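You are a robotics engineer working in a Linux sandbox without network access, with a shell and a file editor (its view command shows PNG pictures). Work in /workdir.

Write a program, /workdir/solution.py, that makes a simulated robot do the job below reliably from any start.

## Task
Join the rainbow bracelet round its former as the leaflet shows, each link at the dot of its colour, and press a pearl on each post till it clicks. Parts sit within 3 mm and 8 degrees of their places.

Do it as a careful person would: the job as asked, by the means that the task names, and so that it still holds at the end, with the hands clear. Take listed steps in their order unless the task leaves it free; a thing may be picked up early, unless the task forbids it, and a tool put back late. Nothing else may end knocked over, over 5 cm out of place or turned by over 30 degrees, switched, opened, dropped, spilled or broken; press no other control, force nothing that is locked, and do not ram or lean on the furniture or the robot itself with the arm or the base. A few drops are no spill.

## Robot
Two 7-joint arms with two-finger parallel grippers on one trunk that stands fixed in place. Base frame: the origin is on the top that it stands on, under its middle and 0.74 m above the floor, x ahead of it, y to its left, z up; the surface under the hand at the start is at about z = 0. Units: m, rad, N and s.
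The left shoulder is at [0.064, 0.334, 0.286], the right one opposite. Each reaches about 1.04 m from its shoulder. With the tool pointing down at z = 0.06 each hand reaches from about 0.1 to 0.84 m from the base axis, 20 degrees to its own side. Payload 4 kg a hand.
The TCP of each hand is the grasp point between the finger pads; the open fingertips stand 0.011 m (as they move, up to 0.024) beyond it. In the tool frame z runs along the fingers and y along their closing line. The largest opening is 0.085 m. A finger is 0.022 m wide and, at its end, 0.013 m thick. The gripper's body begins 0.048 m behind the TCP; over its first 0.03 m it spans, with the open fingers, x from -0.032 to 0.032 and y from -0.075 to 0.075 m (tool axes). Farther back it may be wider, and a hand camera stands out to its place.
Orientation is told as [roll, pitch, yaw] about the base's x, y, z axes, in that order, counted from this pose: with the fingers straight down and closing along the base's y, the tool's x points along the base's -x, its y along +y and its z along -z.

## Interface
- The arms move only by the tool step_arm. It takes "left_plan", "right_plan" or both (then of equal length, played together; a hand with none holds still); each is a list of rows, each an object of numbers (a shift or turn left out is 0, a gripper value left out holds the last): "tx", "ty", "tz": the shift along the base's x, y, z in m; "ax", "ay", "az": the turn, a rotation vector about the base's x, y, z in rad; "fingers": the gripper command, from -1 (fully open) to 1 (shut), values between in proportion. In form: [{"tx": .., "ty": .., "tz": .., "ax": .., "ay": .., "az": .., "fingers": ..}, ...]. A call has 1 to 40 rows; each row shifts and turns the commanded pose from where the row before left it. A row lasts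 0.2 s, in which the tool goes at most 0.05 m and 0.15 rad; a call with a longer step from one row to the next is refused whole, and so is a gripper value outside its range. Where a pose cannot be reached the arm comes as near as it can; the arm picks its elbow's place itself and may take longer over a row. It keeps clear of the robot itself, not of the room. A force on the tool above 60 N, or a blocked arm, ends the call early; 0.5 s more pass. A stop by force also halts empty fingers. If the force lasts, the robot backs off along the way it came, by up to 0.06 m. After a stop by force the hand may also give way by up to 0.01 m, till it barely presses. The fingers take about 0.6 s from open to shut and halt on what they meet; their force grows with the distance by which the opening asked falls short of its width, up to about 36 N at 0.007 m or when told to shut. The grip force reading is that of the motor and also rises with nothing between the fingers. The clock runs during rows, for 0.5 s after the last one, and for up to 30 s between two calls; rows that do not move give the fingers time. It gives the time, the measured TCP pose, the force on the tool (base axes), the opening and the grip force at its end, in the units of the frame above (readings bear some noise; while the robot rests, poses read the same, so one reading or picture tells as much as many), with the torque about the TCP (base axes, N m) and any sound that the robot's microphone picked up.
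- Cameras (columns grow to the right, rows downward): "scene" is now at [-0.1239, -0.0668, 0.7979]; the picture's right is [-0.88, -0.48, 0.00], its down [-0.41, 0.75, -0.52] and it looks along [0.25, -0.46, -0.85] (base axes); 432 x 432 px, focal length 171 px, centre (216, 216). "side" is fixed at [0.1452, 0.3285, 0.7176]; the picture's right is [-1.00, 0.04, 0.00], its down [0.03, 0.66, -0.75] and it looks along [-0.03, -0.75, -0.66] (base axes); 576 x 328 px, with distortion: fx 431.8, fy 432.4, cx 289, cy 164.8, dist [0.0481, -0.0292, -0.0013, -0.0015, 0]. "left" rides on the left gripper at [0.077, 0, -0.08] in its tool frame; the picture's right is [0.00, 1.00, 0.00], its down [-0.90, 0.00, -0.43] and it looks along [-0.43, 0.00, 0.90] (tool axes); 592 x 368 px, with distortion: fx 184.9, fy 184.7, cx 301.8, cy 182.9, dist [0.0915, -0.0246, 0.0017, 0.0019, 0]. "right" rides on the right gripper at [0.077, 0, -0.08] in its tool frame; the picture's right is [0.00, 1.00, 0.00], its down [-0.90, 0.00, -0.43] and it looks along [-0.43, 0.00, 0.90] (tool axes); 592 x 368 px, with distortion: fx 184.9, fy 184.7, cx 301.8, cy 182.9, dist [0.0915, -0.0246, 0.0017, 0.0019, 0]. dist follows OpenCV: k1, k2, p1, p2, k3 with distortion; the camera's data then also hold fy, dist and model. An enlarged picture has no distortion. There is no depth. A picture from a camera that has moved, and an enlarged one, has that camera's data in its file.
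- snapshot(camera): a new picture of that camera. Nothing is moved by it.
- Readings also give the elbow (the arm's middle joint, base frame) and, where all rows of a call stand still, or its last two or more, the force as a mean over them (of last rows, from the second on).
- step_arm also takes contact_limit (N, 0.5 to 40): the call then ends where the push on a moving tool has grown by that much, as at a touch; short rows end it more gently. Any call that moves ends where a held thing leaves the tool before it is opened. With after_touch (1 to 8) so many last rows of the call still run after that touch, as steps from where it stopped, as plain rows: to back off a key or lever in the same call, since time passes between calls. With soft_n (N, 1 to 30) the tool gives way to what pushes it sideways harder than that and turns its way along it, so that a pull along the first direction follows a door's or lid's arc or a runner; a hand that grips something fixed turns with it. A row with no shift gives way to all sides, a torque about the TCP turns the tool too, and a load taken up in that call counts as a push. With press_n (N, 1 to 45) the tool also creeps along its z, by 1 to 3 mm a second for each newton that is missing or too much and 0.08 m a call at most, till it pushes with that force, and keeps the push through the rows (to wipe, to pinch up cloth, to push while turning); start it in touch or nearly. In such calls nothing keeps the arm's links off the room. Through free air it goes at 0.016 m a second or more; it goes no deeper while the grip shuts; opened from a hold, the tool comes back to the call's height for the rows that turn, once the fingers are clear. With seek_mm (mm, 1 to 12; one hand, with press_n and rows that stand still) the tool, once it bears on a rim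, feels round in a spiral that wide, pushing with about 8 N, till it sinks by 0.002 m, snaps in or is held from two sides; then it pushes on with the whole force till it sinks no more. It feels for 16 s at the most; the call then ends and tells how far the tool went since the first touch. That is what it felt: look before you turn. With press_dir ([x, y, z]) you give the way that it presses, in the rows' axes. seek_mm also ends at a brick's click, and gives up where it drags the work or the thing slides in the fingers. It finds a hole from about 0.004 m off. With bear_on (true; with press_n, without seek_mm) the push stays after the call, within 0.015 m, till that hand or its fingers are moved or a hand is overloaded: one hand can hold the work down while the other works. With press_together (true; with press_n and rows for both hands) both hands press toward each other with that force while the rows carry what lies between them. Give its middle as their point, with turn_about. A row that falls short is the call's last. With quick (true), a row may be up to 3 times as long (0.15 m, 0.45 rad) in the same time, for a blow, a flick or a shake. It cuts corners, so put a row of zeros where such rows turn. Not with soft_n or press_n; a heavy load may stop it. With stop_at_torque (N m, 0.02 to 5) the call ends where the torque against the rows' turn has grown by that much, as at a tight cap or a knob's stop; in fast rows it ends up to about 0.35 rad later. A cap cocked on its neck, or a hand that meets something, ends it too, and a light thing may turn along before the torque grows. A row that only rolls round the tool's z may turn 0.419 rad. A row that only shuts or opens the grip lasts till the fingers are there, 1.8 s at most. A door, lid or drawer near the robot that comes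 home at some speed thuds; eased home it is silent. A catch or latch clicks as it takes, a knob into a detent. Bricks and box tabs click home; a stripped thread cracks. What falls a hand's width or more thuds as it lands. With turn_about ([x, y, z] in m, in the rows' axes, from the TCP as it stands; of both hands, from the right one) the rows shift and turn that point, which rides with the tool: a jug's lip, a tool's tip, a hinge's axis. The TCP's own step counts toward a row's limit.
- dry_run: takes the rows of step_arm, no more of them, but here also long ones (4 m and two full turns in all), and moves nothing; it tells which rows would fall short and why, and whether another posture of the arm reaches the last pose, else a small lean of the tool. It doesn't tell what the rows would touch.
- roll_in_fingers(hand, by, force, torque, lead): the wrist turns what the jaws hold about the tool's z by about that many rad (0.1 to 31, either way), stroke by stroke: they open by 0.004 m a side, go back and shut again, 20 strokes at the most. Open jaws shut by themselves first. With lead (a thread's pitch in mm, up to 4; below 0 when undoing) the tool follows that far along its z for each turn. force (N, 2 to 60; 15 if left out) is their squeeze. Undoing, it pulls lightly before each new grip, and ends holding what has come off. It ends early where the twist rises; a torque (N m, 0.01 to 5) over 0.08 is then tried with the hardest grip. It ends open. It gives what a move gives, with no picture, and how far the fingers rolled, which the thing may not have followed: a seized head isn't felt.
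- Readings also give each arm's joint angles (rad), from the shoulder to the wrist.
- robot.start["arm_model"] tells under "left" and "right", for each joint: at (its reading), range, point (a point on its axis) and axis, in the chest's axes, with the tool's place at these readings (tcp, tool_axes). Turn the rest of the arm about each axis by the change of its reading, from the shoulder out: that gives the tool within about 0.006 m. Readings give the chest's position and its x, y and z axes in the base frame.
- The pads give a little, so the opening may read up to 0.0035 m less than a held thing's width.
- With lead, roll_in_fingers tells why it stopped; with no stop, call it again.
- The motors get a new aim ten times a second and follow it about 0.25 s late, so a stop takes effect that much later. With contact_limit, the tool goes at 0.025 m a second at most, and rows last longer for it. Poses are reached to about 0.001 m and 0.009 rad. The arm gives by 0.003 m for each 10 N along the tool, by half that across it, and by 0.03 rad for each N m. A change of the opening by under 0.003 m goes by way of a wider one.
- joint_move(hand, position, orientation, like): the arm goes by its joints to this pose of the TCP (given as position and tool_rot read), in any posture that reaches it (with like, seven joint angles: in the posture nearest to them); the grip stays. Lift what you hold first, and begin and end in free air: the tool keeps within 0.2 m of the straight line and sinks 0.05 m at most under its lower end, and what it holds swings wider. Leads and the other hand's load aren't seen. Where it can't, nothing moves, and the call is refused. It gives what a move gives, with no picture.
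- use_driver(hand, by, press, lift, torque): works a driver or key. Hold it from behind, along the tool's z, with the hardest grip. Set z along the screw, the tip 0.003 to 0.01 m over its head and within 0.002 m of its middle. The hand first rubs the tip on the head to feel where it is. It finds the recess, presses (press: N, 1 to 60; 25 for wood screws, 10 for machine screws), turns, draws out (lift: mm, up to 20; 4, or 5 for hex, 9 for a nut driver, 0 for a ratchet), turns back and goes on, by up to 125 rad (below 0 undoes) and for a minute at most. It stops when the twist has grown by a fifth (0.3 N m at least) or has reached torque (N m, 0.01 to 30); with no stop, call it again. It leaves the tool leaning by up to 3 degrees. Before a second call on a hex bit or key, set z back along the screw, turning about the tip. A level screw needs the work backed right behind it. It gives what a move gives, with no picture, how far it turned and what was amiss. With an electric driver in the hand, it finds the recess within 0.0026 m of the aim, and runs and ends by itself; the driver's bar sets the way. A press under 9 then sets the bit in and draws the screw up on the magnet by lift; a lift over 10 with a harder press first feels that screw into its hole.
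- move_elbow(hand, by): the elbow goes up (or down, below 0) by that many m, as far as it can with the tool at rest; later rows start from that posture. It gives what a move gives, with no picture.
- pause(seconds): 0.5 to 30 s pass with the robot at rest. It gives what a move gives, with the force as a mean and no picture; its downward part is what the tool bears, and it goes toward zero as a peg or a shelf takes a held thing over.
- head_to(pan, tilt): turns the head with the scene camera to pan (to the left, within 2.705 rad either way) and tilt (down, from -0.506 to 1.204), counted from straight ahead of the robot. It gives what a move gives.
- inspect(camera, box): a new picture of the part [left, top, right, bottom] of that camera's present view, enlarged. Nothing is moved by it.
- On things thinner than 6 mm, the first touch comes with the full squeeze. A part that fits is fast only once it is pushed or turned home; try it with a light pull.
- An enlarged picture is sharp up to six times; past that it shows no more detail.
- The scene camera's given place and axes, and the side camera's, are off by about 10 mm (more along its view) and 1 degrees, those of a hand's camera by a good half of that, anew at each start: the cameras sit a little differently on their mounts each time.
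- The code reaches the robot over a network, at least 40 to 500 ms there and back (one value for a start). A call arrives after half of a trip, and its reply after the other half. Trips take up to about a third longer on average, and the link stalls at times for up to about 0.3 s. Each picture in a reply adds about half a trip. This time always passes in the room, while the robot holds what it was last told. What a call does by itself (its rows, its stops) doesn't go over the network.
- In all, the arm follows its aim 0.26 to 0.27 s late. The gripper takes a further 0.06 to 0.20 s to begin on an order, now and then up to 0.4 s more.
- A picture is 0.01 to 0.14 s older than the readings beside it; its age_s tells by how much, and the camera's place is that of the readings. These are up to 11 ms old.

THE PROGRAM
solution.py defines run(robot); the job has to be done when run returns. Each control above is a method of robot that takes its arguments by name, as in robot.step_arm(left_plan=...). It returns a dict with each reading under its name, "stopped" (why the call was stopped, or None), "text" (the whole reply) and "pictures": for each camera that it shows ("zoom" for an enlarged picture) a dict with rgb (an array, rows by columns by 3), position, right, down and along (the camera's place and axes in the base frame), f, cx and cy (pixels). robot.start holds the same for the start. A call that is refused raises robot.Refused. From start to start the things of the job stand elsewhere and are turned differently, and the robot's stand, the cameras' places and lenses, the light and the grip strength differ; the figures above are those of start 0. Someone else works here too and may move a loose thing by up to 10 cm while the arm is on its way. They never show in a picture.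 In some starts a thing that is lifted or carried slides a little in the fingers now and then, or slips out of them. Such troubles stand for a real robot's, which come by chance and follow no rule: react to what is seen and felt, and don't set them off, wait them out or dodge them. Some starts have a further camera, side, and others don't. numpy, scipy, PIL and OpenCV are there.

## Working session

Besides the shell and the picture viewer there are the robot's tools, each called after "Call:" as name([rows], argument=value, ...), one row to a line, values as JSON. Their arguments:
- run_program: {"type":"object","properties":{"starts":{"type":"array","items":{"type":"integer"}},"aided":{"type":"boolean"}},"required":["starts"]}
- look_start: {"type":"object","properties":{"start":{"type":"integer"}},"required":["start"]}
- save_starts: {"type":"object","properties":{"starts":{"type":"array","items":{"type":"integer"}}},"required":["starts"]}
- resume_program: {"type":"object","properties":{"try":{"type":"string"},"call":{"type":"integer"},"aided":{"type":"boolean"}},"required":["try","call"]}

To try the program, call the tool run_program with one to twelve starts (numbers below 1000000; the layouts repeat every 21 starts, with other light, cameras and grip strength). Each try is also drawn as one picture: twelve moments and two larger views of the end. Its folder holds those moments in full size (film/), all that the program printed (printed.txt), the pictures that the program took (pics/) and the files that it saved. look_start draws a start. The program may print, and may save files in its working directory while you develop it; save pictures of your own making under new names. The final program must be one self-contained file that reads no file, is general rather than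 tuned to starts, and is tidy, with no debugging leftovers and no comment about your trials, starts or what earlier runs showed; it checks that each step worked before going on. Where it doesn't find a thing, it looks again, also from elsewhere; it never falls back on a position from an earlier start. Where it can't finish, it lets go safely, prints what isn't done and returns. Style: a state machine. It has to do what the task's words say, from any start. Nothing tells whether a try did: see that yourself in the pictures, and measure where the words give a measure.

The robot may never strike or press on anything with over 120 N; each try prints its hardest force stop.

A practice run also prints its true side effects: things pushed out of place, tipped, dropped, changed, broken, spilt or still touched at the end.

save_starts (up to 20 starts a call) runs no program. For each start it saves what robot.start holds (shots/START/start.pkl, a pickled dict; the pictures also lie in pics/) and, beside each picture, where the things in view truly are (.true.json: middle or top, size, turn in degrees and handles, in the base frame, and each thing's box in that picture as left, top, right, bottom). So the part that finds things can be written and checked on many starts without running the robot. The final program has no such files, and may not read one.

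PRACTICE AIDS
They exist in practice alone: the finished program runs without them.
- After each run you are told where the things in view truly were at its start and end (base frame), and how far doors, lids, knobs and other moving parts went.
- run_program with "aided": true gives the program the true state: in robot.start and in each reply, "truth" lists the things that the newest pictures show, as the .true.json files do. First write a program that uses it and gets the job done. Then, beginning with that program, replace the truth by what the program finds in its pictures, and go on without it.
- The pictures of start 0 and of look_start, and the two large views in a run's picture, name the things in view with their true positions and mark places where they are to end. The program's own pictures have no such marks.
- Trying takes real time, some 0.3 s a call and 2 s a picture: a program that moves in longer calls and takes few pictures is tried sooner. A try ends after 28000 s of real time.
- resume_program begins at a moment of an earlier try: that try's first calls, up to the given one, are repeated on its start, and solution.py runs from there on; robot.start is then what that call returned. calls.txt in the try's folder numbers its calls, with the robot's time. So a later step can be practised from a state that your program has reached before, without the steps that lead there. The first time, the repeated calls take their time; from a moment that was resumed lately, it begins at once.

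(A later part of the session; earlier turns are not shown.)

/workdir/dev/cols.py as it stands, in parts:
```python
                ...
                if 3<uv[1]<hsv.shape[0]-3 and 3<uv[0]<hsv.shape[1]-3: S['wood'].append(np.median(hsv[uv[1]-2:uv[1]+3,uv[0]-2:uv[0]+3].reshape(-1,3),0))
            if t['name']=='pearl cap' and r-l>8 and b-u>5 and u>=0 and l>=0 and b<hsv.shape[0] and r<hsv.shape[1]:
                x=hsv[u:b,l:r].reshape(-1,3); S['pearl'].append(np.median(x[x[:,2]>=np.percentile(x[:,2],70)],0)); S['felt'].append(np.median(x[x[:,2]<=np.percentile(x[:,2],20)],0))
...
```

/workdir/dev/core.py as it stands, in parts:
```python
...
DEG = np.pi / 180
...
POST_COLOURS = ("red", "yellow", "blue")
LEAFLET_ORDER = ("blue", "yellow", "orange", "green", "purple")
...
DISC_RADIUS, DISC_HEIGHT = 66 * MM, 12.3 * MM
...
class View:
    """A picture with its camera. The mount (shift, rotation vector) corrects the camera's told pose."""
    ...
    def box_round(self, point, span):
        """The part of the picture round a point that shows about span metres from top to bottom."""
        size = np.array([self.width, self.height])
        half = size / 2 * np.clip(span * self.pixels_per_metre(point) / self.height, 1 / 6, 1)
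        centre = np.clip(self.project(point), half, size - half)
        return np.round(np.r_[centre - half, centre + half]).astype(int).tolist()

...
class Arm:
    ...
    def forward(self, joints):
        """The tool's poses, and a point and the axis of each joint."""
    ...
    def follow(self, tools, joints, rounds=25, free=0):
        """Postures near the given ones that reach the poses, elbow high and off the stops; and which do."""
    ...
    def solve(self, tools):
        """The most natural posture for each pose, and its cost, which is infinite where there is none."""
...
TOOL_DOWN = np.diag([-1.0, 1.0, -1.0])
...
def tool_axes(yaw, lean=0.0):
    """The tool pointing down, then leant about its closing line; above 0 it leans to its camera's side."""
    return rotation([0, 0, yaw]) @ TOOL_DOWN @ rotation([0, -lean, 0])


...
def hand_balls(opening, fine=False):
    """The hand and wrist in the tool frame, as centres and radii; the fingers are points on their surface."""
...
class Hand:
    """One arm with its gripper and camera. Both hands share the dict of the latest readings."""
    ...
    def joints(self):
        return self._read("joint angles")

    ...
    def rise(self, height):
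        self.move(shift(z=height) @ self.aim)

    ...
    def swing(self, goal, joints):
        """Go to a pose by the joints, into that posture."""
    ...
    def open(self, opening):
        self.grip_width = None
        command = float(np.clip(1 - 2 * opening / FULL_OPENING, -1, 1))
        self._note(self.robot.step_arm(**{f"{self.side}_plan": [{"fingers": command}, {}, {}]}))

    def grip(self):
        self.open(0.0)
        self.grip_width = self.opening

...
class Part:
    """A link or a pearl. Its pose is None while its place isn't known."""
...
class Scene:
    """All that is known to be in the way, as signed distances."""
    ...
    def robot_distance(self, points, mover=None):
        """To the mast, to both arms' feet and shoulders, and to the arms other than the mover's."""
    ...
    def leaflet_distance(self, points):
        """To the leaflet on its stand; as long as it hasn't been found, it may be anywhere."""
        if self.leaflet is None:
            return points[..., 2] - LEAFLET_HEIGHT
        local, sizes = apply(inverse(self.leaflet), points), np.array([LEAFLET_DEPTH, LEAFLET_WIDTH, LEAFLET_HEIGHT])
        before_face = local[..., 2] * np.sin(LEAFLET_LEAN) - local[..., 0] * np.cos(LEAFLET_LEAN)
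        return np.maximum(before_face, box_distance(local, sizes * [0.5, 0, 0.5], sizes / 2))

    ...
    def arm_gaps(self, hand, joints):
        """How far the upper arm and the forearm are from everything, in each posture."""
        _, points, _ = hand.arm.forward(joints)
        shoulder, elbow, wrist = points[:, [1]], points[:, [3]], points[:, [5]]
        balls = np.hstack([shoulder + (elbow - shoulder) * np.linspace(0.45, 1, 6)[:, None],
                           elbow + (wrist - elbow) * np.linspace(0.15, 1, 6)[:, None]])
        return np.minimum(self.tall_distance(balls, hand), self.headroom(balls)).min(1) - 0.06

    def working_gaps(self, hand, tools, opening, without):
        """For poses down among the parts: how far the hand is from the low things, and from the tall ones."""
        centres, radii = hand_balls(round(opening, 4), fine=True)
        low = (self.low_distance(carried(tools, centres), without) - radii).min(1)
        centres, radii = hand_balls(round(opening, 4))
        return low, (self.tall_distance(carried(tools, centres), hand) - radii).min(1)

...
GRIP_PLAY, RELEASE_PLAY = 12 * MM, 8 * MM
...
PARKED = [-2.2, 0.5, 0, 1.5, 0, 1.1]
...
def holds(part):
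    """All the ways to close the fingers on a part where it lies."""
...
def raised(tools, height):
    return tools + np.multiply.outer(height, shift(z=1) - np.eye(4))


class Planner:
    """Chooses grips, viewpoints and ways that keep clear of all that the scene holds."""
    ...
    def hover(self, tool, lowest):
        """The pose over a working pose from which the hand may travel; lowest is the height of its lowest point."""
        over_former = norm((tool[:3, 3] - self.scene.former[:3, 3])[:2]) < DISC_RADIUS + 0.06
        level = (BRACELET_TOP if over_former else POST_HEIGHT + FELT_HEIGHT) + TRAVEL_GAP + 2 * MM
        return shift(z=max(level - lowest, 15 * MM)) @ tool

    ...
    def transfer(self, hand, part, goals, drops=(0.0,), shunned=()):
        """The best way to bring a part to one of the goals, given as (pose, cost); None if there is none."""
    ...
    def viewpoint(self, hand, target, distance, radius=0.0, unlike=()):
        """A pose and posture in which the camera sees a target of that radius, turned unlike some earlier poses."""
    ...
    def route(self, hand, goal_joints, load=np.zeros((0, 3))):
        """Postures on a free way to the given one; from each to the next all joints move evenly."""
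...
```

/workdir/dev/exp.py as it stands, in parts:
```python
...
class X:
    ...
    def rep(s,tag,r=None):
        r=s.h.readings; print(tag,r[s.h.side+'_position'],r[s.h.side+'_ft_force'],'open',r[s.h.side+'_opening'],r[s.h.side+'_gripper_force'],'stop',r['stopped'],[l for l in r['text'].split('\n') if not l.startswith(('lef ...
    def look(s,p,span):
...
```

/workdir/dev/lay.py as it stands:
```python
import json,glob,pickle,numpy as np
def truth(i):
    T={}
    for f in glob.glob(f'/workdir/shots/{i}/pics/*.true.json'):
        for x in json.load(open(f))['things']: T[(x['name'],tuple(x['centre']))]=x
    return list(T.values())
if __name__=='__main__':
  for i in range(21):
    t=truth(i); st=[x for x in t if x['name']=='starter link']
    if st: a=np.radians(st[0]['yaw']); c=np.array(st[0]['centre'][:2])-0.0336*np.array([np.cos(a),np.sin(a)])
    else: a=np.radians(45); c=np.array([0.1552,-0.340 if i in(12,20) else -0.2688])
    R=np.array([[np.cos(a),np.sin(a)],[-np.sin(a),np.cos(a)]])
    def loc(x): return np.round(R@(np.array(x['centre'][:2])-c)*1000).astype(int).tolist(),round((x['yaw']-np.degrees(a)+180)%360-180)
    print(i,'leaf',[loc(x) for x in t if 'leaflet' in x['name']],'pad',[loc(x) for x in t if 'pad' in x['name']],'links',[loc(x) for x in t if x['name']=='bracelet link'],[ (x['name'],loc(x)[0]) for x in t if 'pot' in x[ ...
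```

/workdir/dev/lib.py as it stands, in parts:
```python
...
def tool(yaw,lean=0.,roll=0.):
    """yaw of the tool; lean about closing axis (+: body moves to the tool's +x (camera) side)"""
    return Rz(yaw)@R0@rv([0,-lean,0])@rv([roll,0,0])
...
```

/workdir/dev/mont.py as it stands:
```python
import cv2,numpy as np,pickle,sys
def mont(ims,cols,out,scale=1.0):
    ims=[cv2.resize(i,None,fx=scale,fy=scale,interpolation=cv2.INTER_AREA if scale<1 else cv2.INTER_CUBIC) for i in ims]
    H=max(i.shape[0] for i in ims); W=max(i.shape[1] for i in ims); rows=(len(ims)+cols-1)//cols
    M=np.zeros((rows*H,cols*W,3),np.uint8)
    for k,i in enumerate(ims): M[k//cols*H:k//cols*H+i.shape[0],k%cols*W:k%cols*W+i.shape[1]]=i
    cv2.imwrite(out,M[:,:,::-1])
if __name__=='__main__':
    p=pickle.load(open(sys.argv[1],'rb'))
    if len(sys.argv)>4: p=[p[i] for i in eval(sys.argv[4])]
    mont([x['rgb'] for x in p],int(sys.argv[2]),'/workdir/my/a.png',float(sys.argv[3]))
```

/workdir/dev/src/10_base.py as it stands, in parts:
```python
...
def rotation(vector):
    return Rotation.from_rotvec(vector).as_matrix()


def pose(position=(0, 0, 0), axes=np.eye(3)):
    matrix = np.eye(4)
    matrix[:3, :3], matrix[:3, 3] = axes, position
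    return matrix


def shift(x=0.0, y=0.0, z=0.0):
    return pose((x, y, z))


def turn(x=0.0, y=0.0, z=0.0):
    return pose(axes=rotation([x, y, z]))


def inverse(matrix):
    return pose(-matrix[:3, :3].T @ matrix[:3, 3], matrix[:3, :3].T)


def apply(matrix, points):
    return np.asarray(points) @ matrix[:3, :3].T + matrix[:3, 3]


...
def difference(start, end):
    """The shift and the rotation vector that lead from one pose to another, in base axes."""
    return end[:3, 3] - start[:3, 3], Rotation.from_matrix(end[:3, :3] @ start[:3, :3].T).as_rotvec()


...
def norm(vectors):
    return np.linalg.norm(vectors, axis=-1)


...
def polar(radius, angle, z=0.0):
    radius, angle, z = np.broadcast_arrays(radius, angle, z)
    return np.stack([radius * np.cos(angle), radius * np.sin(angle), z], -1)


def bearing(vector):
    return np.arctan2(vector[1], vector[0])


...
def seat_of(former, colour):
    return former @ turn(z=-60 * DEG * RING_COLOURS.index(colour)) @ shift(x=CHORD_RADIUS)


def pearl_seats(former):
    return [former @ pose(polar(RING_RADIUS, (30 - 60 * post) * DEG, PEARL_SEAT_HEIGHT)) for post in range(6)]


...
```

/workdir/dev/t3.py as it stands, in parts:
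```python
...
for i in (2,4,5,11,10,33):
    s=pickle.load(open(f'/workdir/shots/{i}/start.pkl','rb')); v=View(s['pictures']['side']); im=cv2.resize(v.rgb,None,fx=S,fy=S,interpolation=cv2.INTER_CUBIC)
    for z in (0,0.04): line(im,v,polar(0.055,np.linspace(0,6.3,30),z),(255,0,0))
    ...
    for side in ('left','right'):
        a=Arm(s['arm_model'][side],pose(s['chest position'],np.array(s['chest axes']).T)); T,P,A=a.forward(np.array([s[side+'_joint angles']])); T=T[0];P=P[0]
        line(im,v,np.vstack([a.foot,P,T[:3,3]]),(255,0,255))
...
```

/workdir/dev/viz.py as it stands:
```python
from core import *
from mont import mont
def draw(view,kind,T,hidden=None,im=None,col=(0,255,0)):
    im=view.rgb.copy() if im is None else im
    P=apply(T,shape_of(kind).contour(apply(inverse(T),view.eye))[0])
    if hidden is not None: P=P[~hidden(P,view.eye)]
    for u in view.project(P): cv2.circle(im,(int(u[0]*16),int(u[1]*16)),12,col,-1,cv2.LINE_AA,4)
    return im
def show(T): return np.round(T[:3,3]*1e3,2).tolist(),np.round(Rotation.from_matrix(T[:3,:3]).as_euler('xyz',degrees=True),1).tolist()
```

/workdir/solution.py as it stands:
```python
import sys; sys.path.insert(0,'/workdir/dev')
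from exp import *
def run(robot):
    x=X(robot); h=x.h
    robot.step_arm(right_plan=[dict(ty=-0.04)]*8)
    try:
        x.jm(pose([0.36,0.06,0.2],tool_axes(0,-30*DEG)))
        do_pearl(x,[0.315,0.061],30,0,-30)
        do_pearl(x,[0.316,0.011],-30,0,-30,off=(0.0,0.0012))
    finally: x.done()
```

```bash
cd /workdir && cat > dev/plantest.py <<'E'
import sys,time,pickle
from viz import *
from lay import truth
class FakeRobot:
    def __init__(s,st): s.start=st
def setup(i):
    st=pickle.load(open(f'/workdir/shots/{i}/start.pkl','rb')); rd=dict(st); rb=FakeRobot(st)
    hands=[Hand(rb,s,rd) for s in ('left','right')]; sc=Scene(hands); t=truth(i)
    L=i%21; c,a=((0.4296,0.05),180) if L==8 else ((0.1552,-0.340 if L in(12,20) else -0.2688),45)
    sc.former=pose([*c,DISC_HEIGHT],rotation([0,0,a*DEG]))
    lf=[x for x in t if 'leaflet' in x['name']][0]; sc.leaflet=pose([*lf['centre'][:2],0],rotation([0,0,(lf['yaw']+90)*DEG]))@shift(x=-0.0965)
    red=Part('red',seat_of(sc.former,'red')); red.seated=True; sc.parts=[red]
    links=[x for x in t if x['name']=='bracelet link']
    post=[x for x in links if x['size'][2]>0.025]; hole=[x for x in links if x['size'][2]<0.025]
    def P(x): return pose([*x['centre'][:2],0.0003],rotation([0,0,x['yaw']*DEG]))@shift(x=-0.0024)
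    loc=lambda x: apply(inverse(sc.former),np.array(x['centre']))
    post.sort(key=lambda x:-loc(x)[1]); g=max(hole,key=lambda x:loc(x)[1]); hole.remove(g); hole.sort(key=lambda x:norm(loc(x)-[-0.07,-0.1,0]))
    names=dict(yellow=post[0],blue=post[1],green=g,purple=hole[-1])
    if len(hole)>1: names['orange']=hole[0]
    for k,x in names.items(): sc.parts.append(Part(k,P(x)))
    for x in t:
        if 'pearl cap' in x['name']: sc.parts.append(Part('pearl',shift(*x['centre'][:2],0.0053)))
    return sc,hands,rd
def setj(h,q): h.readings[h.side+'_joint angles']=list(q)
def go(pl,h,q,load=np.zeros((0,3))):
    t=time.time(); r=pl.route(h,q,load); d=np.abs(np.diff(np.vstack([h.joints]+r),axis=0)).max(1).sum(); top=h.arm.forward(np.array(r))[0][:,2,3].max(); setj(h,q)
    return f'{len(r)}w {d:.1f}rad top{top*1e3:.0f} {time.time()-t:.1f}s'
if __name__=='__main__':
  for i in eval(sys.argv[1]):
    sc,hands,rd=setup(i); pl=Planner(sc); hands.sort(key=lambda h:-norm(h.arm.foot-sc.former[:3,3])); w,hp=hands
    print('== layout',i,w.side,'park',go(pl,hp,np.r_[PARKED,hp.joints[6]]))
    seen=[]
    for d in (0.40,0.19,0.19,0.19,0.40):
        try:
            T,q=pl.viewpoint(w,sc.former[:3,3],d,0.06,seen); seen.append(T); print('  view',show(T@TOOL_DOWN_4 if 0 else pose(T[:3,3],T[:3,:3]@TOOL_DOWN)),go(pl,w,q))
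        except Hindered as e: print('  view FAIL',e)
    posts=list(pearl_seats(sc.former))
    for part in sorted([p for p in sc.parts if not p.seated],key=lambda p:(LEAFLET_ORDER+('pearl',)).index(p.kind)):
        t=time.time()
        if part.kind=='pearl': S=posts.pop(0); goals=[(S@turn(z=a*30*DEG),0) for a in range(12)]
        else: goals=[(seat_of(sc.former,part.kind),0)]
        tr=pl.transfer(w,part,goals,(0.0,) if part.kind in POST_COLOURS+('pearl',) else (0.0,0.0115))
        if tr is None: print('  ',part.kind,'NO PLAN',show(part.pose)); part.pose=goals[0][0]; continue
        t=time.time()-t; pick=part.pose@inverse(tr.held); put=shift(z=tr.drop)@tr.goal@inverse(tr.held)
        lean=np.degrees(np.arctan2(-pick[2,0],-pick[2,2]))
        rd[w.side+'_opening']=tr.grip.width+GRIP_PLAY
        try:
            H=pl.hover(pick,part.pose[2,3]+(tr.grip.low or 0)); q=w.arm.follow(H[None],tr.pick_joints[None])[0][0]; a=go(pl,w,q)
            P0=part.pose; H=pl.hover(pick,part.pose[2,3]); setj(w,w.arm.follow(H[None],tr.pick_joints[None])[0][0]); part.pose=None; rd[w.side+'_opening']=tr.grip.width
            H=pl.hover(tr.goal@inverse(tr.held),tr.goal[2,3]); q=w.arm.follow(H[None],tr.goal_joints[None])[0][0]; b=go(pl,w,q,apply(tr.held,part.shape.corners[::5]))
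        except Hindered as e: a,b='ROUTE FAIL',str(e)
        print(f'   {part.kind:7s} w{tr.grip.width*1e3:.0f} lean {lean:4.0f} drop {tr.drop*1e3:.0f} cost {tr.cost:.2f} {t:.1f}s | {a} | {b}')
        part.pose=tr.goal; part.seated=True
E
cd dev && time python3 plantest.py "[1,8,12]"
```

```text
== layout 1 left park 4w 2.2rad top287 0.1s
  view ([206.17, -239.37, 310.26], [0.0, 20.0, 30.0]) 2w 0.8rad top331 0.0s
  view ([155.2, -217.28, 100.39], [0.0, 20.0, 90.0]) 1w 1.2rad top100 0.0s
  view ([162.41, -272.96, 114.01], [0.0, -15.0, 150.0]) 2w 1.1rad top121 0.7s
  view ([159.36, -261.59, 114.01], [0.0, -15.0, -120.0]) 1w 1.4rad top114 0.0s
  view FAIL there is no free way
   blue NO PLAN ([250.71, -317.38, 0.3], [0.0, 0.0, 83.0])
   yellow NO PLAN ([74.0, -122.4, 0.3], [0.0, 0.0, 90.0])
   orange NO PLAN ([166.63, -389.38, 0.3], [0.0, 0.0, 9.0])
   green   w48 lean   20 drop 12 cost 2.01 0.9s | 2w 0.3rad top101 0.5s | 2w 0.4rad top103 0.7s
   purple  w48 lean  -40 drop 12 cost 1.94 1.2s | 4w 3.5rad top122 0.9s | 4w 1.6rad top100 2.1s
   pearl   w13 lean  -30 drop 0 cost 0.65 2.3s | 3w 2.3rad top98 1.6s | 2w 0.7rad top87 0.5s
   pearl   w13 lean  -30 drop 0 cost 0.64 2.7s | 2w 0.6rad top91 0.6s | 2w 0.4rad top92 0.5s
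   pearl   w13 lean  -30 drop 0 cost 0.52 2.6s | 2w 0.4rad top91 0.5s | 2w 0.4rad top92 0.5s
   pearl   w13 lean   20 drop 0 cost 1.11 2.1s | 3w 2.6rad top94 0.7s | 2w 0.5rad top92 0.4s
   pearl   w13 lean   20 drop 0 cost 1.26 2.0s | 2w 0.4rad top88 0.5s | 2w 0.3rad top92 0.5s
   pearl   w13 lean   20 drop 0 cost 0.71 2.3s | 2w 0.3rad top91 0.4s | 2w 0.4rad top89 0.5s
== layout 8 right park 4w 3.0rad top263 0.1s
  view ([459.03, -0.97, 310.26], [0.0, 20.0, -60.0]) 1w 0.7rad top310 0.0s
  view ([421.28, 50.0, 114.01], [0.0, -15.0, 0.0]) 1w 0.7rad top114 0.0s
  view ([413.76, 40.86, 112.7], [0.0, 0.0, -150.0]) 2w 2.3rad top113 0.1s
  view ([403.84, 94.62, 100.39], [0.0, 20.0, 120.0]) 2w 2.0rad top103 0.0s
  view ([368.25, -56.26, 290.13], [0.0, -15.0, 60.0]) 2w 0.8rad top290 0.0s
   blue    w41 lean   -0 drop 0 cost 0.73 1.4s | 2w 2.4rad top211 0.1s | 2w 1.6rad top99 0.5s
   yellow  w41 lean  -20 drop 0 cost 1.00 1.1s | 2w 1.3rad top94 0.5s | 3w 2.1rad top104 2.2s
   orange  w14 lean   -0 drop 0 cost 0.84 1.3s | 1w 1.0rad top72 0.0s | 2w 0.9rad top96 0.5s
   green   w14 lean   -0 drop 0 cost 0.77 1.8s | 2w 1.3rad top92 0.5s | 2w 0.7rad top94 0.5s
   purple  w14 lean  -20 drop 0 cost 1.04 1.4s | 4w 3.8rad top93 0.6s | 2w 0.8rad top101 0.5s
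   pearl   w13 lean  -20 drop 0 cost 0.58 2.5s | 2w 0.4rad top94 0.5s | 2w 0.7rad top92 0.5s
   pearl   w13 lean  -20 drop 0 cost 0.72 2.4s | 1w 0.7rad top86 0.0s | 1w 0.4rad top87 0.4s
   pearl   w13 lean  -20 drop 0 cost 0.50 2.4s | 1w 0.3rad top86 0.0s | 1w 0.5rad top87 0.4s
   pearl   w13 lean  -30 drop 0 cost 0.53 2.1s | 2w 0.2rad top91 0.4s | 2w 0.5rad top92 0.4s
   pearl   w13 lean  -20 drop 0 cost 0.75 2.4s | 2w 0.4rad top91 0.4s | 2w 0.3rad top92 0.5s
   pearl   w13 lean  -20 drop 0 cost 0.57 2.6s | 2w 0.4rad top91 0.4s | 2w 0.4rad top95 0.4s
== layout 12 left park 4w 2.2rad top319 0.1s
  view ([184.63, -289.03, 310.26], [0.0, 20.0, 60.0]) 3w 1.3rad top310 0.6s
  view ([163.52, -340.0, 114.01], [0.0, -15.0, 180.0]) 2w 2.2rad top222 0.8s
  view ([206.72, -340.0, 100.39], [0.0, 20.0, 0.0]) 3w 3.2rad top109 0.1s
  view ([155.2, -261.46, 77.46], [-0.0, 40.0, 90.0]) 3w 2.4rad top163 0.9s
  view ([216.55, -233.74, 290.13], [0.0, -15.0, -120.0]) 2w 1.7rad top290 0.1s
   blue NO PLAN ([100.71, -432.38, 0.3], [0.0, 0.0, 83.0])
   yellow  w14 lean   20 drop 0 cost 2.40 1.0s | 3w 3.5rad top239 0.7s | 3w 2.9rad top101 1.7s
   orange NO PLAN ([221.46, -489.84, 0.3], [0.0, 0.0, 50.0])
   green NO PLAN ([111.7, -212.3, 0.3], [0.0, 0.0, -135.0])
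   purple NO PLAN ([325.95, -566.16, 0.3], [0.0, 0.0, 64.0])
   pearl   w13 lean   20 drop 0 cost 0.71 2.2s | 2w 0.9rad top94 0.5s | 2w 0.4rad top92 0.5s
   pearl   w13 lean  -50 drop 0 cost 0.86 2.4s | 2w 2.2rad top156 1.3s | 2w 0.2rad top89 0.5s
   pearl   w13 lean  -30 drop 0 cost 0.59 2.4s | 2w 1.5rad top157 1.5s | 2w 0.2rad top95 0.4s
   pearl   w13 lean   20 drop 0 cost 1.26 2.1s | 4w 3.5rad top91 0.6s | 2w 0.5rad top92 0.5s
   pearl NO PLAN ([352.0, -387.0, 5.3], [0.0, 0.0, 0.0])
   pearl   w13 lean   40 drop 0 cost 1.83 1.9s | 2w 0.9rad top91 0.5s | 2w 0.9rad top91 0.5s
real	1m57.224s
user	1m55.254s
sys	0m0.564s
```

```bash
cd /workdir/dev && cat > diag.py <<'E'
from plantest import *
def diag(sc,w,part,goal,drop=0):
    print('--',part.kind,show(part.pose))
    for h in holds(part):
        if h.cost-h.grip.cost-0.4*abs(np.arctan2(-h.tool[2,0],-h.tool[2,2])+25*DEG)>0.01: continue
        out=[]
        for T,op in ((h.tool,h.grip.width+GRIP_PLAY),(shift(z=drop*(h.grip.width>0.045))@goal@inverse(part.pose)@h.tool,h.grip.width+RELEASE_PLAY)):
            TT=raised(np.array([T]*2),np.array([0,0.05])); lo,ta=sc.working_gaps(w,TT,op,part); q,c=w.arm.solve(TT[:1]); ag=sc.arm_gaps(w,q)
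            cen,rad=hand_balls(round(op,4)); P=apply(T,cen); rb=(sc.robot_distance(P,w)-rad); lf=(sc.leaflet_distance(P)-rad).min()
            out.append(f'yaw{np.degrees(bearing(T[:3,1]))-90:5.0f} low{lo[0]*1e3:5.1f} rob{rb.min()*1e3:5.0f}(b{rb.argmin()-len(rb):3d}) leaf{lf*1e3:5.0f} up{ta[1]*1e3:4.0f} arm{ag[0]*1e3:4.0f} ik{c[0]:5.2f}')
        print(f'w{h.grip.width*1e3:.0f} lean{np.degrees(np.arctan2(-h.tool[2,0],-h.tool[2,2])):4.0f}',' || '.join(out))
if __name__=='__main__':
    sc,hands,rd=setup(int(sys.argv[1])); hands.sort(key=lambda h:-norm(h.arm.foot-sc.former[:3,3])); w,hp=hands; setj(hp,np.r_[PARKED,0])
    for k in LEAFLET_ORDER:
        p=[p for p in sc.parts if p.kind==k][0]
        if k in sys.argv[2:]: diag(sc,w,p,seat_of(sc.former,k),0.0115)
        p.pose=seat_of(sc.former,k)
E
python3 diag.py 1 blue yellow
```

```text
-- blue ([250.71, -317.38, 0.3], [0.0, 0.0, 83.0])
w14 lean  -0 yaw   -7 low  9.3 rob   44(b -9) leaf  200 up  41 arm  30 ik 0.02 || yaw   75 low  2.7 rob  -42(b-33) leaf  241 up -45 arm -17 ik 0.00
w14 lean -20 yaw   -7 low  9.2 rob   83(b -9) leaf  191 up  80 arm -15 ik 0.22 || yaw   75 low  2.7 rob   -9(b -9) leaf  218 up -12 arm  57 ik 0.08
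w14 lean  20 yaw   -7 low  9.2 rob  -37(b -7) leaf  205 up -16 arm -38 ik 0.06 || yaw   75 low  2.7 rob  -80(b -2) leaf  242 up -81 arm -77 ik 0.09
w14 lean -30 yaw   -7 low  9.2 rob  106(b -9) leaf  185 up  98 arm -58 ik  inf || yaw   75 low  2.7 rob    9(b -9) leaf  174 up   6 arm  57 ik 0.46
w14 lean  30 yaw   -7 low  9.2 rob  -82(b -7) leaf  207 up -61 arm -83 ik 0.07 || yaw   75 low  2.7 rob  -56(b -2) leaf  242 up -76 arm -95 ik  inf
w14 lean -40 yaw   -7 low  9.2 rob  126(b-17) leaf  178 up 117 arm -78 ik  inf || yaw   75 low  2.7 rob   23(b-38) leaf  121 up  20 arm  57 ik 0.11
w14 lean  40 yaw   -7 low  9.2 rob  -90(b -7) leaf  208 up -85 arm -91 ik 0.09 || yaw   75 low  2.7 rob  -51(b -6) leaf  240 up -54 arm -81 ik  inf
w14 lean -50 yaw   -7 low  9.1 rob  124(b-17) leaf  168 up 121 arm-142 ik  inf || yaw   75 low  2.7 rob   22(b-38) leaf   70 up  19 arm  57 ik 0.16
w14 lean  50 yaw   -7 low -4.8 rob  -56(b -3) leaf  209 up -69 arm -48 ik 0.11 || yaw   75 low  2.7 rob  -49(b-11) leaf  239 up -52 arm -50 ik  inf
w14 lean -60 yaw   -7 low  9.0 rob  122(b-17) leaf  155 up 119 arm-228 ik  inf || yaw   75 low  0.5 rob   20(b-38) leaf   23 up  17 arm  11 ik 0.31
w14 lean  60 yaw   -7 low-28.0 rob  -56(b -4) leaf  208 up -59 arm -14 ik 0.12 || yaw   75 low -3.7 rob  -50(b-11) leaf  237 up -53 arm-197 ik  inf
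w14 lean  -0 yaw -187 low  9.3 rob   66(b -7) leaf  200 up  69 arm  29 ik 0.01 || yaw -105 low  2.7 rob  -23(b -2) leaf  204 up -27 arm -17 ik 0.22
w14 lean -20 yaw -187 low  9.2 rob  -37(b -7) leaf  205 up -16 arm -38 ik 0.05 || yaw -105 low  2.7 rob  -80(b -2) leaf  242 up -81 arm -77 ik 0.64
w14 lean  20 yaw -187 low  9.2 rob  127(b-50) leaf  191 up 124 arm -15 ik 0.21 || yaw -105 low  2.7 rob   24(b-29) leaf  163 up  21 arm  57 ik 0.11
w14 lean -30 yaw -187 low  9.2 rob  -82(b -7) leaf  207 up -61 arm -83 ik 0.07 || yaw -105 low  2.7 rob  -56(b -2) leaf  242 up -76 arm -92 ik  inf
w14 lean  30 yaw -187 low  9.2 rob  127(b-50) leaf  181 up 124 arm -60 ik  inf || yaw -105 low  2.7 rob   24(b-29) leaf  144 up  21 arm  57 ik 0.32
w14 lean -40 yaw -187 low  9.2 rob  -90(b -7) leaf  208 up -85 arm -91 ik 0.09 || yaw -105 low  2.7 rob  -51(b -6) leaf  240 up -54 arm -72 ik  inf
w14 lean  40 yaw -187 low  9.2 rob  126(b-50) leaf  164 up 123 arm -83 ik  inf || yaw -105 low  2.7 rob   23(b-29) leaf  121 up  20 arm  57 ik 0.23
w14 lean -50 yaw -187 low  9.1 rob  -56(b -3) leaf  209 up -69 arm -48 ik 0.11 || yaw -105 low  2.7 rob  -60(b-12) leaf  239 up -63 arm -47 ik  inf
w14 lean  50 yaw -187 low  7.5 rob  124(b-50) leaf  148 up 121 arm-189 ik  inf || yaw -105 low  2.7 rob   22(b-29) leaf   70 up  19 arm  57 ik 0.33
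w14 lean -60 yaw -187 low -2.3 rob  -56(b -4) leaf  208 up -59 arm -14 ik 0.12 || yaw -105 low  2.6 rob  -50(b-11) leaf  237 up -53 arm-102 ik  inf
w14 lean  60 yaw -187 low-15.7 rob  122(b-50) leaf  135 up 119 arm-222 ik  inf || yaw -105 low -3.7 rob   20(b-29) leaf   23 up  17 arm  11 ik 0.49
w41 lean  -0 yaw   83 low  3.0 rob   66(b -7) leaf  214 up  68 arm  28 ik 0.00 || yaw -195 low  9.3 rob  -22(b -3) leaf  214 up -25 arm -15 ik 0.01
w41 lean -20 yaw   83 low  3.0 rob   83(b-34) leaf  198 up  70 arm  57 ik 0.05 || yaw -195 low 14.2 rob  -29(b-34) leaf  218 up -36 arm -19 ik 0.05
w41 lean  20 yaw   83 low  8.2 rob   70(b -7) leaf  218 up  67 arm -24 ik  inf || yaw -195 low  9.8 rob    9(b-50) leaf  211 up   6 arm  43 ik 0.04
w41 lean -30 yaw   83 low  3.8 rob   87(b-34) leaf  163 up  80 arm  57 ik 0.14 || yaw -195 low 14.1 rob  -32(b-34) leaf  218 up -35 arm   8 ik 0.07
w41 lean  30 yaw   83 low  8.0 rob   70(b-34) leaf  216 up  67 arm -49 ik  inf || yaw -195 low 11.5 rob    7(b-50) leaf  207 up   4 arm  24 ik 0.05
w41 lean -40 yaw   83 low  4.7 rob   92(b-34) leaf  112 up  89 arm  51 ik 0.59 || yaw -195 low 13.9 rob  -33(b-34) leaf  218 up -36 arm -19 ik 0.09
w41 lean  40 yaw   83 low  7.1 rob   71(b-34) leaf  215 up  68 arm -87 ik  inf || yaw -195 low 11.4 rob    7(b-50) leaf  202 up   4 arm  -1 ik 0.21
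w41 lean -50 yaw   83 low  5.7 rob   94(b-35) leaf   62 up  71 arm  50 ik 0.10 || yaw -195 low 13.8 rob  -31(b-34) leaf  217 up -34 arm -45 ik 0.11
w41 lean  50 yaw   83 low  5.8 rob   71(b-34) leaf  215 up  68 arm-136 ik  inf || yaw -195 low  9.1 rob    7(b-50) leaf  190 up   4 arm -33 ik 0.92
w41 lean -60 yaw   83 low  6.4 rob   96(b-35) leaf   15 up  24 arm   3 ik 0.09 || yaw -195 low 12.1 rob  -29(b-34) leaf  215 up -32 arm -70 ik 0.12
w41 lean  60 yaw   83 low-12.2 rob   72(b-34) leaf  215 up  69 arm-234 ik  inf || yaw -195 low -0.2 rob    7(b-50) leaf  175 up   4 arm -67 ik  inf
w41 lean  -0 yaw  -97 low  3.0 rob   66(b -7) leaf  187 up  68 arm  30 ik 0.24 || yaw  -15 low  9.3 rob  -22(b -3) leaf  214 up -29 arm -15 ik 0.01
w41 lean -20 yaw  -97 low  8.2 rob   70(b -7) leaf  218 up  67 arm -27 ik  inf || yaw  -15 low  9.8 rob    1(b-12) leaf  211 up -17 arm  43 ik 0.03
w41 lean  20 yaw  -97 low  3.0 rob   83(b-13) leaf  147 up  80 arm  57 ik 0.09 || yaw  -15 low 14.2 rob  -29(b-13) leaf  218 up -36 arm -19 ik 0.06
w41 lean -30 yaw  -97 low  8.0 rob   70(b-13) leaf  216 up  65 arm -51 ik  inf || yaw  -15 low 11.5 rob    7(b-17) leaf  207 up   1 arm  24 ik 0.05
w41 lean  30 yaw  -97 low  3.8 rob   87(b-13) leaf  132 up  84 arm  57 ik 0.14 || yaw  -15 low 14.1 rob  -32(b-13) leaf  218 up -35 arm   8 ik 0.08
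w41 lean -40 yaw  -97 low  7.1 rob   71(b-13) leaf  215 up  68 arm-141 ik  inf || yaw  -15 low 11.4 rob    7(b-17) leaf  202 up   4 arm  -1 ik 0.21
w41 lean  40 yaw  -97 low  4.7 rob   92(b-13) leaf  112 up  89 arm  56 ik 0.25 || yaw  -15 low 13.9 rob  -33(b-13) leaf  218 up -36 arm -18 ik 0.09
w41 lean -50 yaw  -97 low  5.8 rob   71(b-13) leaf  215 up  68 arm-136 ik  inf || yaw  -15 low  9.1 rob    7(b-17) leaf  196 up   4 arm -33 ik 0.92
w41 lean  50 yaw  -97 low -3.7 rob   94(b-14) leaf   62 up  71 arm  50 ik 0.23 || yaw  -15 low  7.7 rob  -31(b-13) leaf  217 up -34 arm -41 ik 0.11
w41 lean -60 yaw  -97 low  4.3 rob   72(b-13) leaf  215 up  69 arm-234 ik  inf || yaw  -15 low  3.4 rob    7(b-17) leaf  189 up   4 arm -65 ik  inf
w41 lean  60 yaw  -97 low-17.2 rob   96(b-14) leaf   15 up  24 arm   3 ik 0.25 || yaw  -15 low -5.8 rob  -29(b-13) leaf  215 up -32 arm -69 ik 0.12
-- yellow ([74.0, -122.4, 0.3], [0.0, 0.0, 90.0])
w14 lean  -0 yaw   -0 low  9.3 rob   21(b-34) leaf  134 up  32 arm  57 ik 0.01 || yaw -165 low  2.7 rob  -10(b -2) leaf  234 up -14 arm  -6 ik 0.01
w14 lean -20 yaw   -0 low  9.2 rob   24(b-34) leaf  123 up  33 arm  57 ik 0.05 || yaw -165 low  2.7 rob -109(b -7) leaf  249 up -88 arm-110 ik 0.04
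w14 lean  20 yaw   -0 low  9.2 rob   21(b-34) leaf  135 up  30 arm -16 ik 0.06 || yaw -165 low  2.7 rob   47(b-32) leaf  200 up  44 arm  43 ik 0.05
w14 lean -30 yaw   -0 low  9.2 rob   30(b-34) leaf  115 up  35 arm  57 ik 0.07 || yaw -165 low  2.7 rob  -96(b -4) leaf  249 up-114 arm -95 ik 0.05
w14 lean  30 yaw   -0 low  9.2 rob   21(b-34) leaf  136 up  28 arm -50 ik 0.07 || yaw -165 low  2.7 rob   47(b-32) leaf  184 up  44 arm  33 ik 0.06
w14 lean -40 yaw   -0 low  9.2 rob   36(b-34) leaf  108 up  38 arm  56 ik 0.08 || yaw -165 low  2.7 rob  -91(b -6) leaf  248 up -94 arm -50 ik 0.06
w14 lean  40 yaw   -0 low  9.2 rob   21(b-34) leaf  135 up  24 arm -74 ik 0.08 || yaw -165 low  2.7 rob   46(b-32) leaf  166 up  43 arm  21 ik 0.07
w14 lean -50 yaw   -0 low  9.1 rob   41(b-34) leaf   77 up  38 arm  44 ik 0.11 || yaw -165 low  2.7 rob  -83(b -6) leaf  247 up -86 arm -48 ik 0.24
w14 lean  50 yaw   -0 low  7.5 rob   13(b-34) leaf  134 up  21 arm -75 ik 0.09 || yaw -165 low  2.7 rob   44(b-32) leaf  136 up  41 arm   5 ik 0.09
w14 lean -60 yaw   -0 low  9.0 rob   42(b-35) leaf   42 up  39 arm  24 ik 0.21 || yaw -165 low  0.5 rob  -90(b-10) leaf  246 up -93 arm -74 ik 1.08
w14 lean  60 yaw   -0 low-15.7 rob    5(b-34) leaf  133 up  18 arm -43 ik 0.09 || yaw -165 low -3.7 rob   42(b-32) leaf   96 up  39 arm -14 ik 0.10
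w14 lean  -0 yaw -180 low  9.3 rob   21(b-13) leaf  134 up  32 arm  57 ik 0.01 || yaw   15 low  2.7 rob  -43(b -9) leaf  244 up -46 arm  -6 ik 0.01
w14 lean -20 yaw -180 low  9.2 rob   21(b-13) leaf  135 up  30 arm -18 ik 0.06 || yaw   15 low  2.7 rob   -2(b -9) leaf  229 up  -5 arm  43 ik 0.04
w14 lean  20 yaw -180 low  9.2 rob   24(b-13) leaf  116 up  33 arm  57 ik 0.05 || yaw   15 low  2.7 rob -109(b -7) leaf  249 up -88 arm-110 ik 0.04
w14 lean -30 yaw -180 low  9.2 rob   21(b-13) leaf  136 up  28 arm -51 ik 0.07 || yaw   15 low  2.7 rob   22(b -9) leaf  219 up  19 arm  33 ik 0.06
w14 lean  30 yaw -180 low  9.2 rob   30(b-13) leaf  102 up  35 arm  57 ik 0.06 || yaw   15 low  2.7 rob  -96(b -4) leaf  249 up-114 arm -95 ik 0.05
w14 lean -40 yaw -180 low  9.2 rob   21(b-13) leaf  135 up  24 arm -74 ik 0.08 || yaw   15 low  2.7 rob   43(b -9) leaf  179 up  37 arm  21 ik 0.07
w14 lean  40 yaw -180 low  9.2 rob   36(b-13) leaf   84 up  38 arm  56 ik 0.08 || yaw   15 low  2.7 rob  -91(b -6) leaf  248 up -94 arm -50 ik 0.06
w14 lean -50 yaw -180 low  9.1 rob   13(b-13) leaf  134 up  21 arm -43 ik 0.14 || yaw   15 low  2.7 rob   44(b-41) leaf  136 up  41 arm   5 ik 0.08
w14 lean  50 yaw -180 low -0.3 rob   41(b-13) leaf   67 up  38 arm  45 ik 0.08 || yaw   15 low  2.7 rob  -83(b -6) leaf  247 up -86 arm -48 ik 0.24
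w14 lean -60 yaw -180 low  9.0 rob    5(b-13) leaf  133 up  18 arm  -7 ik 0.24 || yaw   15 low  0.5 rob   42(b-41) leaf   96 up  39 arm -14 ik 0.10
w14 lean  60 yaw -180 low-15.7 rob   42(b-14) leaf   42 up  39 arm  25 ik 0.09 || yaw   15 low -3.7 rob  -90(b-10) leaf  246 up -93 arm -75 ik 1.07
w41 lean  -0 yaw   90 low 15.3 rob   46(b-11) leaf  138 up  55 arm  57 ik 0.00 || yaw  -75 low  9.3 rob  -10(b -3) leaf  234 up -13 arm  -4 ik 0.75
w41 lean -20 yaw   90 low 15.1 rob   10(b-11) leaf  127 up  26 arm  21 ik 0.76 || yaw  -75 low 14.2 rob   -5(b-13) leaf  238 up -14 arm -19 ik  inf
w41 lean  20 yaw   90 low 15.1 rob  -28(b -7) leaf  138 up  -9 arm -29 ik 0.00 || yaw  -75 low  9.8 rob   -2(b-13) leaf  201 up  -5 arm  34 ik 0.22
w41 lean -30 yaw   90 low 15.0 rob   -5(b-11) leaf  104 up  10 arm  21 ik 0.90 || yaw  -75 low 14.1 rob   -1(b-13) leaf  237 up -10 arm -19 ik  inf
w41 lean  30 yaw   90 low 15.0 rob  -81(b -7) leaf  136 up -60 arm -82 ik 0.00 || yaw  -75 low 11.5 rob    3(b-13) leaf  187 up  -0 arm  57 ik 0.40
w41 lean -40 yaw   90 low 14.8 rob  -22(b-10) leaf   55 up  -3 arm  29 ik  inf || yaw  -75 low 13.9 rob    4(b-13) leaf  236 up   1 arm -77 ik  inf
w41 lean  40 yaw   90 low 14.8 rob -116(b -7) leaf  135 up-104 arm-116 ik 0.37 || yaw  -75 low 11.4 rob    8(b-14) leaf  169 up   5 arm  57 ik 0.38
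w41 lean -50 yaw   90 low 14.6 rob  -39(b-10) leaf    6 up -12 arm  20 ik  inf || yaw  -75 low 13.8 rob    7(b-14) leaf  236 up   4 arm-188 ik  inf
w41 lean  50 yaw   90 low  0.3 rob  -81(b -2) leaf  135 up-101 arm-100 ik  inf || yaw  -75 low  9.1 rob   10(b-14) leaf  141 up   7 arm  36 ik 0.76
w41 lean -60 yaw   90 low 14.3 rob  -52(b-10) leaf  -10 up -24 arm -32 ik  inf || yaw  -75 low 12.1 rob    8(b-14) leaf  236 up   5 arm-232 ik  inf
w41 lean  60 yaw   90 low-12.2 rob  -82(b -3) leaf  136 up -85 arm -88 ik  inf || yaw  -75 low -0.2 rob    5(b -7) leaf  101 up   8 arm   4 ik 1.34
w41 lean  -0 yaw  -90 low 15.3 rob   -1(b -9) leaf  124 up  26 arm  23 ik 0.44 || yaw -255 low  9.3 rob  -10(b -3) leaf  235 up -13 arm  -4 ik 0.00
w41 lean -20 yaw  -90 low 15.1 rob  -28(b -7) leaf  138 up  -9 arm -29 ik 0.72 || yaw -255 low  9.8 rob   -2(b-34) leaf  223 up -13 arm  34 ik 0.02
w41 lean  20 yaw  -90 low 15.1 rob  -31(b -9) leaf   85 up  -6 arm  20 ik 0.87 || yaw -255 low 14.2 rob   -5(b-34) leaf  238 up  -8 arm -10 ik  inf
w41 lean -30 yaw  -90 low 15.0 rob  -81(b -7) leaf  136 up -60 arm -82 ik 0.82 || yaw -255 low 11.5 rob    3(b-34) leaf  215 up  -4 arm  57 ik 0.37
w41 lean  30 yaw  -90 low 15.0 rob  -31(b -9) leaf   70 up -14 arm  21 ik 1.10 || yaw -255 low 14.1 rob   -1(b-34) leaf  237 up  -4 arm -24 ik  inf
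w41 lean -40 yaw  -90 low 14.8 rob -116(b -7) leaf  135 up-104 arm-116 ik 1.54 || yaw -255 low 11.4 rob    8(b-35) leaf  184 up   5 arm  57 ik 0.18
w41 lean  40 yaw  -90 low 14.8 rob  -31(b -9) leaf   54 up -26 arm  -2 ik  inf || yaw -255 low 13.9 rob    4(b-34) leaf  236 up   1 arm -55 ik  inf
w41 lean -50 yaw  -90 low 14.6 rob  -81(b -2) leaf  135 up-101 arm-101 ik  inf || yaw -255 low  9.1 rob   10(b-35) leaf  141 up   7 arm  37 ik 0.04
w41 lean  50 yaw  -90 low 10.8 rob  -39(b-10) leaf    6 up -34 arm  -3 ik  inf || yaw -255 low 13.0 rob    7(b-35) leaf  236 up   4 arm-148 ik  inf
w41 lean -60 yaw  -90 low 14.3 rob  -82(b -3) leaf  136 up -85 arm -93 ik  inf || yaw -255 low  3.4 rob    5(b -7) leaf  101 up   8 arm   4 ik 0.14
w41 lean  60 yaw  -90 low-12.2 rob  -52(b-10) leaf  -10 up -34 arm -51 ik  inf || yaw -255 low -0.2 rob    8(b-35) leaf  236 up   5 arm-228 ik  inf
```

```bash
cd /workdir && grep -h -i -m3 "fall short\|falls short\|would" runs/009_start1/printed.txt | head -5 | cut -c1-700; sed -n 1,60p runs/009_start1/solution.py
```

```text
-135 0 0 0.03 ('0.11', '0.0')  row 2 (row 2: the arm would meet the other arm; short by 0.11 m and 0.0 
-135 15 0 0.03 ('0.086', '0.0')  row 2 (row 2: the arm would meet the robot's body; short by 0.086 m and 
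-135 30 0 0.03 ('0.061', '0.0')  row 2 (row 2: the arm would meet the robot's body; short by 0.061 m and 
import sys,os,re; sys.path.insert(0,'/workdir/dev')
from lib import *
def run(robot):
    b=Bot(robot); t=time.time()
    B=np.array([0.06,-0.33,0]); u=np.array([np.cos(0.785),np.sin(0.785),0])
    def probe(yaw,lean,roll,z,fing=None):
        R=tool(np.radians(yaw),np.radians(lean),np.radians(roll))
        p0=B+0.2*u+[0,0,z]; p1=B+0.0*u+[0,0,z]
        s=b.dry('left',[(p0,R),(p1,R)])
        m=re.search(r'short by ([\d.]+) m and ([\d.]+)',s)
        print(yaw,lean,roll,z,m.groups() if m else None,s[27:100])
    for f in (-1,0.7,1):
        b.step('left',[dict(fingers=f)]*3); print('opening',b.last['left_opening'])
        for a in ((-135,0,0),(-135,15,0),(-135,30,0),(-135,45,0),(-135,60,0),(-135,75,0),(-225,0,0),(-225,30,0),(-225,45,0),(-225,60,0),(-180,45,0)):
            probe(*a,0.03)
    print(time.time()-t)
```

```bash
cd /workdir && cat > solution.py <<'E'
import sys,re,pickle,time; sys.path.insert(0,'/workdir/dev')
from viz import *
from plantest import setup
def run(robot):
    sc,_,_=setup(12); rd=dict(robot.start); hands=[Hand(robot,s,rd) for s in ('left','right')]; sc.hands=hands; w,hp=hands; pl=Planner(sc)
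    def travel(h,q):
        for j in pl.route(h,q):
            t=rd['time']; h.swing(h.arm.forward(j[None])[0][0],j); print('swing',np.round(j,2),np.round(h.joints-j,2),round(rd['time']-t,1))
    for h in hands:
        if h.pose[2,3]<0.34: h.rise(0.34-h.pose[2,3])
    travel(hp,np.r_[PARKED,hp.joints[6]])
    T=pose([0.2,-0.25,0.14],tool_axes(150*DEG,-20*DEG)); travel(w,w.arm.solve(T[None])[0][0])
    g=np.random.default_rng(0); out=[]; t0=time.time()
    for op in (0.022,0.055):
        w.open(op); print('opening',w.opening)
        n=0
        while n<130:
            mast=n%5==4; B=np.zeros(3) if mast else hp.arm.foot; az=g.uniform(-110,-20)*DEG if mast else g.uniform(-50,110)*DEG
            R=tool_axes(g.uniform(0,2*np.pi),g.uniform(-60,45)*DEG); z=g.choice([0.04,0.08])
            P0=pose(B+polar(0.2,az,z),R); P1=pose(B+[0,0,z],R); q,c=w.arm.solve(P0[None])
            if c[0]>0.3 or np.abs(q[0]-w.joints).max()>2.2 or sc.robot_distance(apply(P0,hand_balls(op)[0]),w).min()<0.02 or (sc.robot_distance(apply(P0,hand_balls(op)[0]),w)-hand_balls(op)[1]).min()<0.01: continue
            n+=1
            rows=[dict(zip(("tx","ty","tz","ax","ay","az"),np.concatenate(difference(a,b)).tolist())) for a,b in ((w.aim,P0),(P0,P1))]
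            out.append((w.opening,P0,P1,robot.dry_run(left_plan=rows)['text']))
    print(time.time()-t0)
    pickle.dump((out,hp.joints),open('data.pkl','wb'))
    v=robot.inspect(camera='scene',box=View(robot.start['pictures']['scene']).box_round(np.array([0.06,-0.33,0.2]),0.45))
E
```

```text
(no output)
```

Call:
run_program(starts=[12])

```text
start 12: the program ran to its end; ended at 103 s after 271 calls; force stops 0; side effects: none; picture: runs/018_start12/film.png
truly, at the start (base frame, m): bracelet link middle [0.223, -0.488, 0.011], turned 50.0 degrees; bracelet link middle [0.116, -0.151, 0.015], turned 72.0 degrees; bracelet link middle [0.11, -0.214, 0.011], turned -135.0 degrees; bracelet link middle [0.101, -0.43, 0.015], turned 83.0 degrees; bracelet link middle [0.327, -0.564, 0.011], turned 64.0 degrees; pearl cap middle [0.246, -0.218, 0.011], turned -58.0 degrees; pearl cap middle [0.272, -0.26, 0.011], turned -58.0 degrees; pearl cap middle [0.299, -0.303, 0.011], turned -58.0 degrees; pearl cap middle [0.326, -0.345, 0.011], turned -58.0 degrees; pearl cap middle [0.352, -0.387, 0.011], turned -58.0 degrees; pearl cap middle [0.379, -0.43, 0.011], turned -58.0 degrees; rainbow bracelet leaflet middle [0.392, -0.08, 0.133], turned -40.0 degrees; felt pearl pad middle [0.312, -0.324, 0.003], turned -58.0 degrees; starter link middle [0.179, -0.316, 0.027], turned 45.0 degrees
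truly, at the end (base frame, m): bracelet link middle [0.223, -0.488, 0.011], turned 50.0 degrees; bracelet link middle [0.116, -0.151, 0.015], turned 72.0 degrees; bracelet link middle [0.11, -0.214, 0.011], turned -135.0 degrees; bracelet link middle [0.101, -0.43, 0.015], turned 83.0 degrees; bracelet link middle [0.327, -0.564, 0.011], turned 64.0 degrees; pearl cap middle [0.246, -0.218, 0.011], turned -58.0 degrees; pearl cap middle [0.272, -0.26, 0.011], turned -58.0 degrees; pearl cap middle [0.299, -0.303, 0.011], turned -58.0 degrees; pearl cap middle [0.326, -0.345, 0.011], turned -58.0 degrees; pearl cap middle [0.352, -0.387, 0.011], turned -58.0 degrees; pearl cap middle [0.379, -0.43, 0.011], turned -58.0 degrees; starter link middle [0.179, -0.316, 0.027], turned 45.0 degrees; felt pearl pad middle [0.312, -0.324, 0.003], turned -58.0 degrees; rainbow bracelet leaflet middle [0.392, -0.08, 0.133], turned -40.0 degrees
swing [-0.52  0.37  0.55  1.41 -0.16  1.42 -2.46] [ 0.03  0.01  0.05 -0.   -0.02  0.    0.02] 2.2
swing [-1.08  0.41  0.37  1.44 -0.11  1.31 -2.46] [-0.    0.    0.   -0.01 -0.    0.01  0.  ] 2.3
swing [-1.64  0.46  0.19  1.47 -0.05  1.2  -2.46] [ 0.06  0.    0.09  0.01 -0.04 -0.    0.03] 2.3
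swing [-2.2   0.5   0.    1.5   0.    1.1  -2.46] [ 0.01  0.    0.01  0.   -0.01  0.    0.01] 2.3
swing [ 0.93  0.7  -0.28  1.01  0.31  1.4   1.05] [ 0.   -0.    0.01  0.   -0.01 -0.    0.  ] 4.2
swing [ 1.2   0.7  -0.14  1.24  0.36  1.1  -0.08] [ 0.01 -0.    0.02  0.01 -0.02 -0.01  0.01] 4.1
swing [ 1.47  0.7  -0.01  1.47  0.41  0.81 -1.22] [ 0.01  0.    0.02 -0.01 -0.02  0.    0.02] 4.0
opening 0.0218
opening 0.0548
175.3078224658966
```

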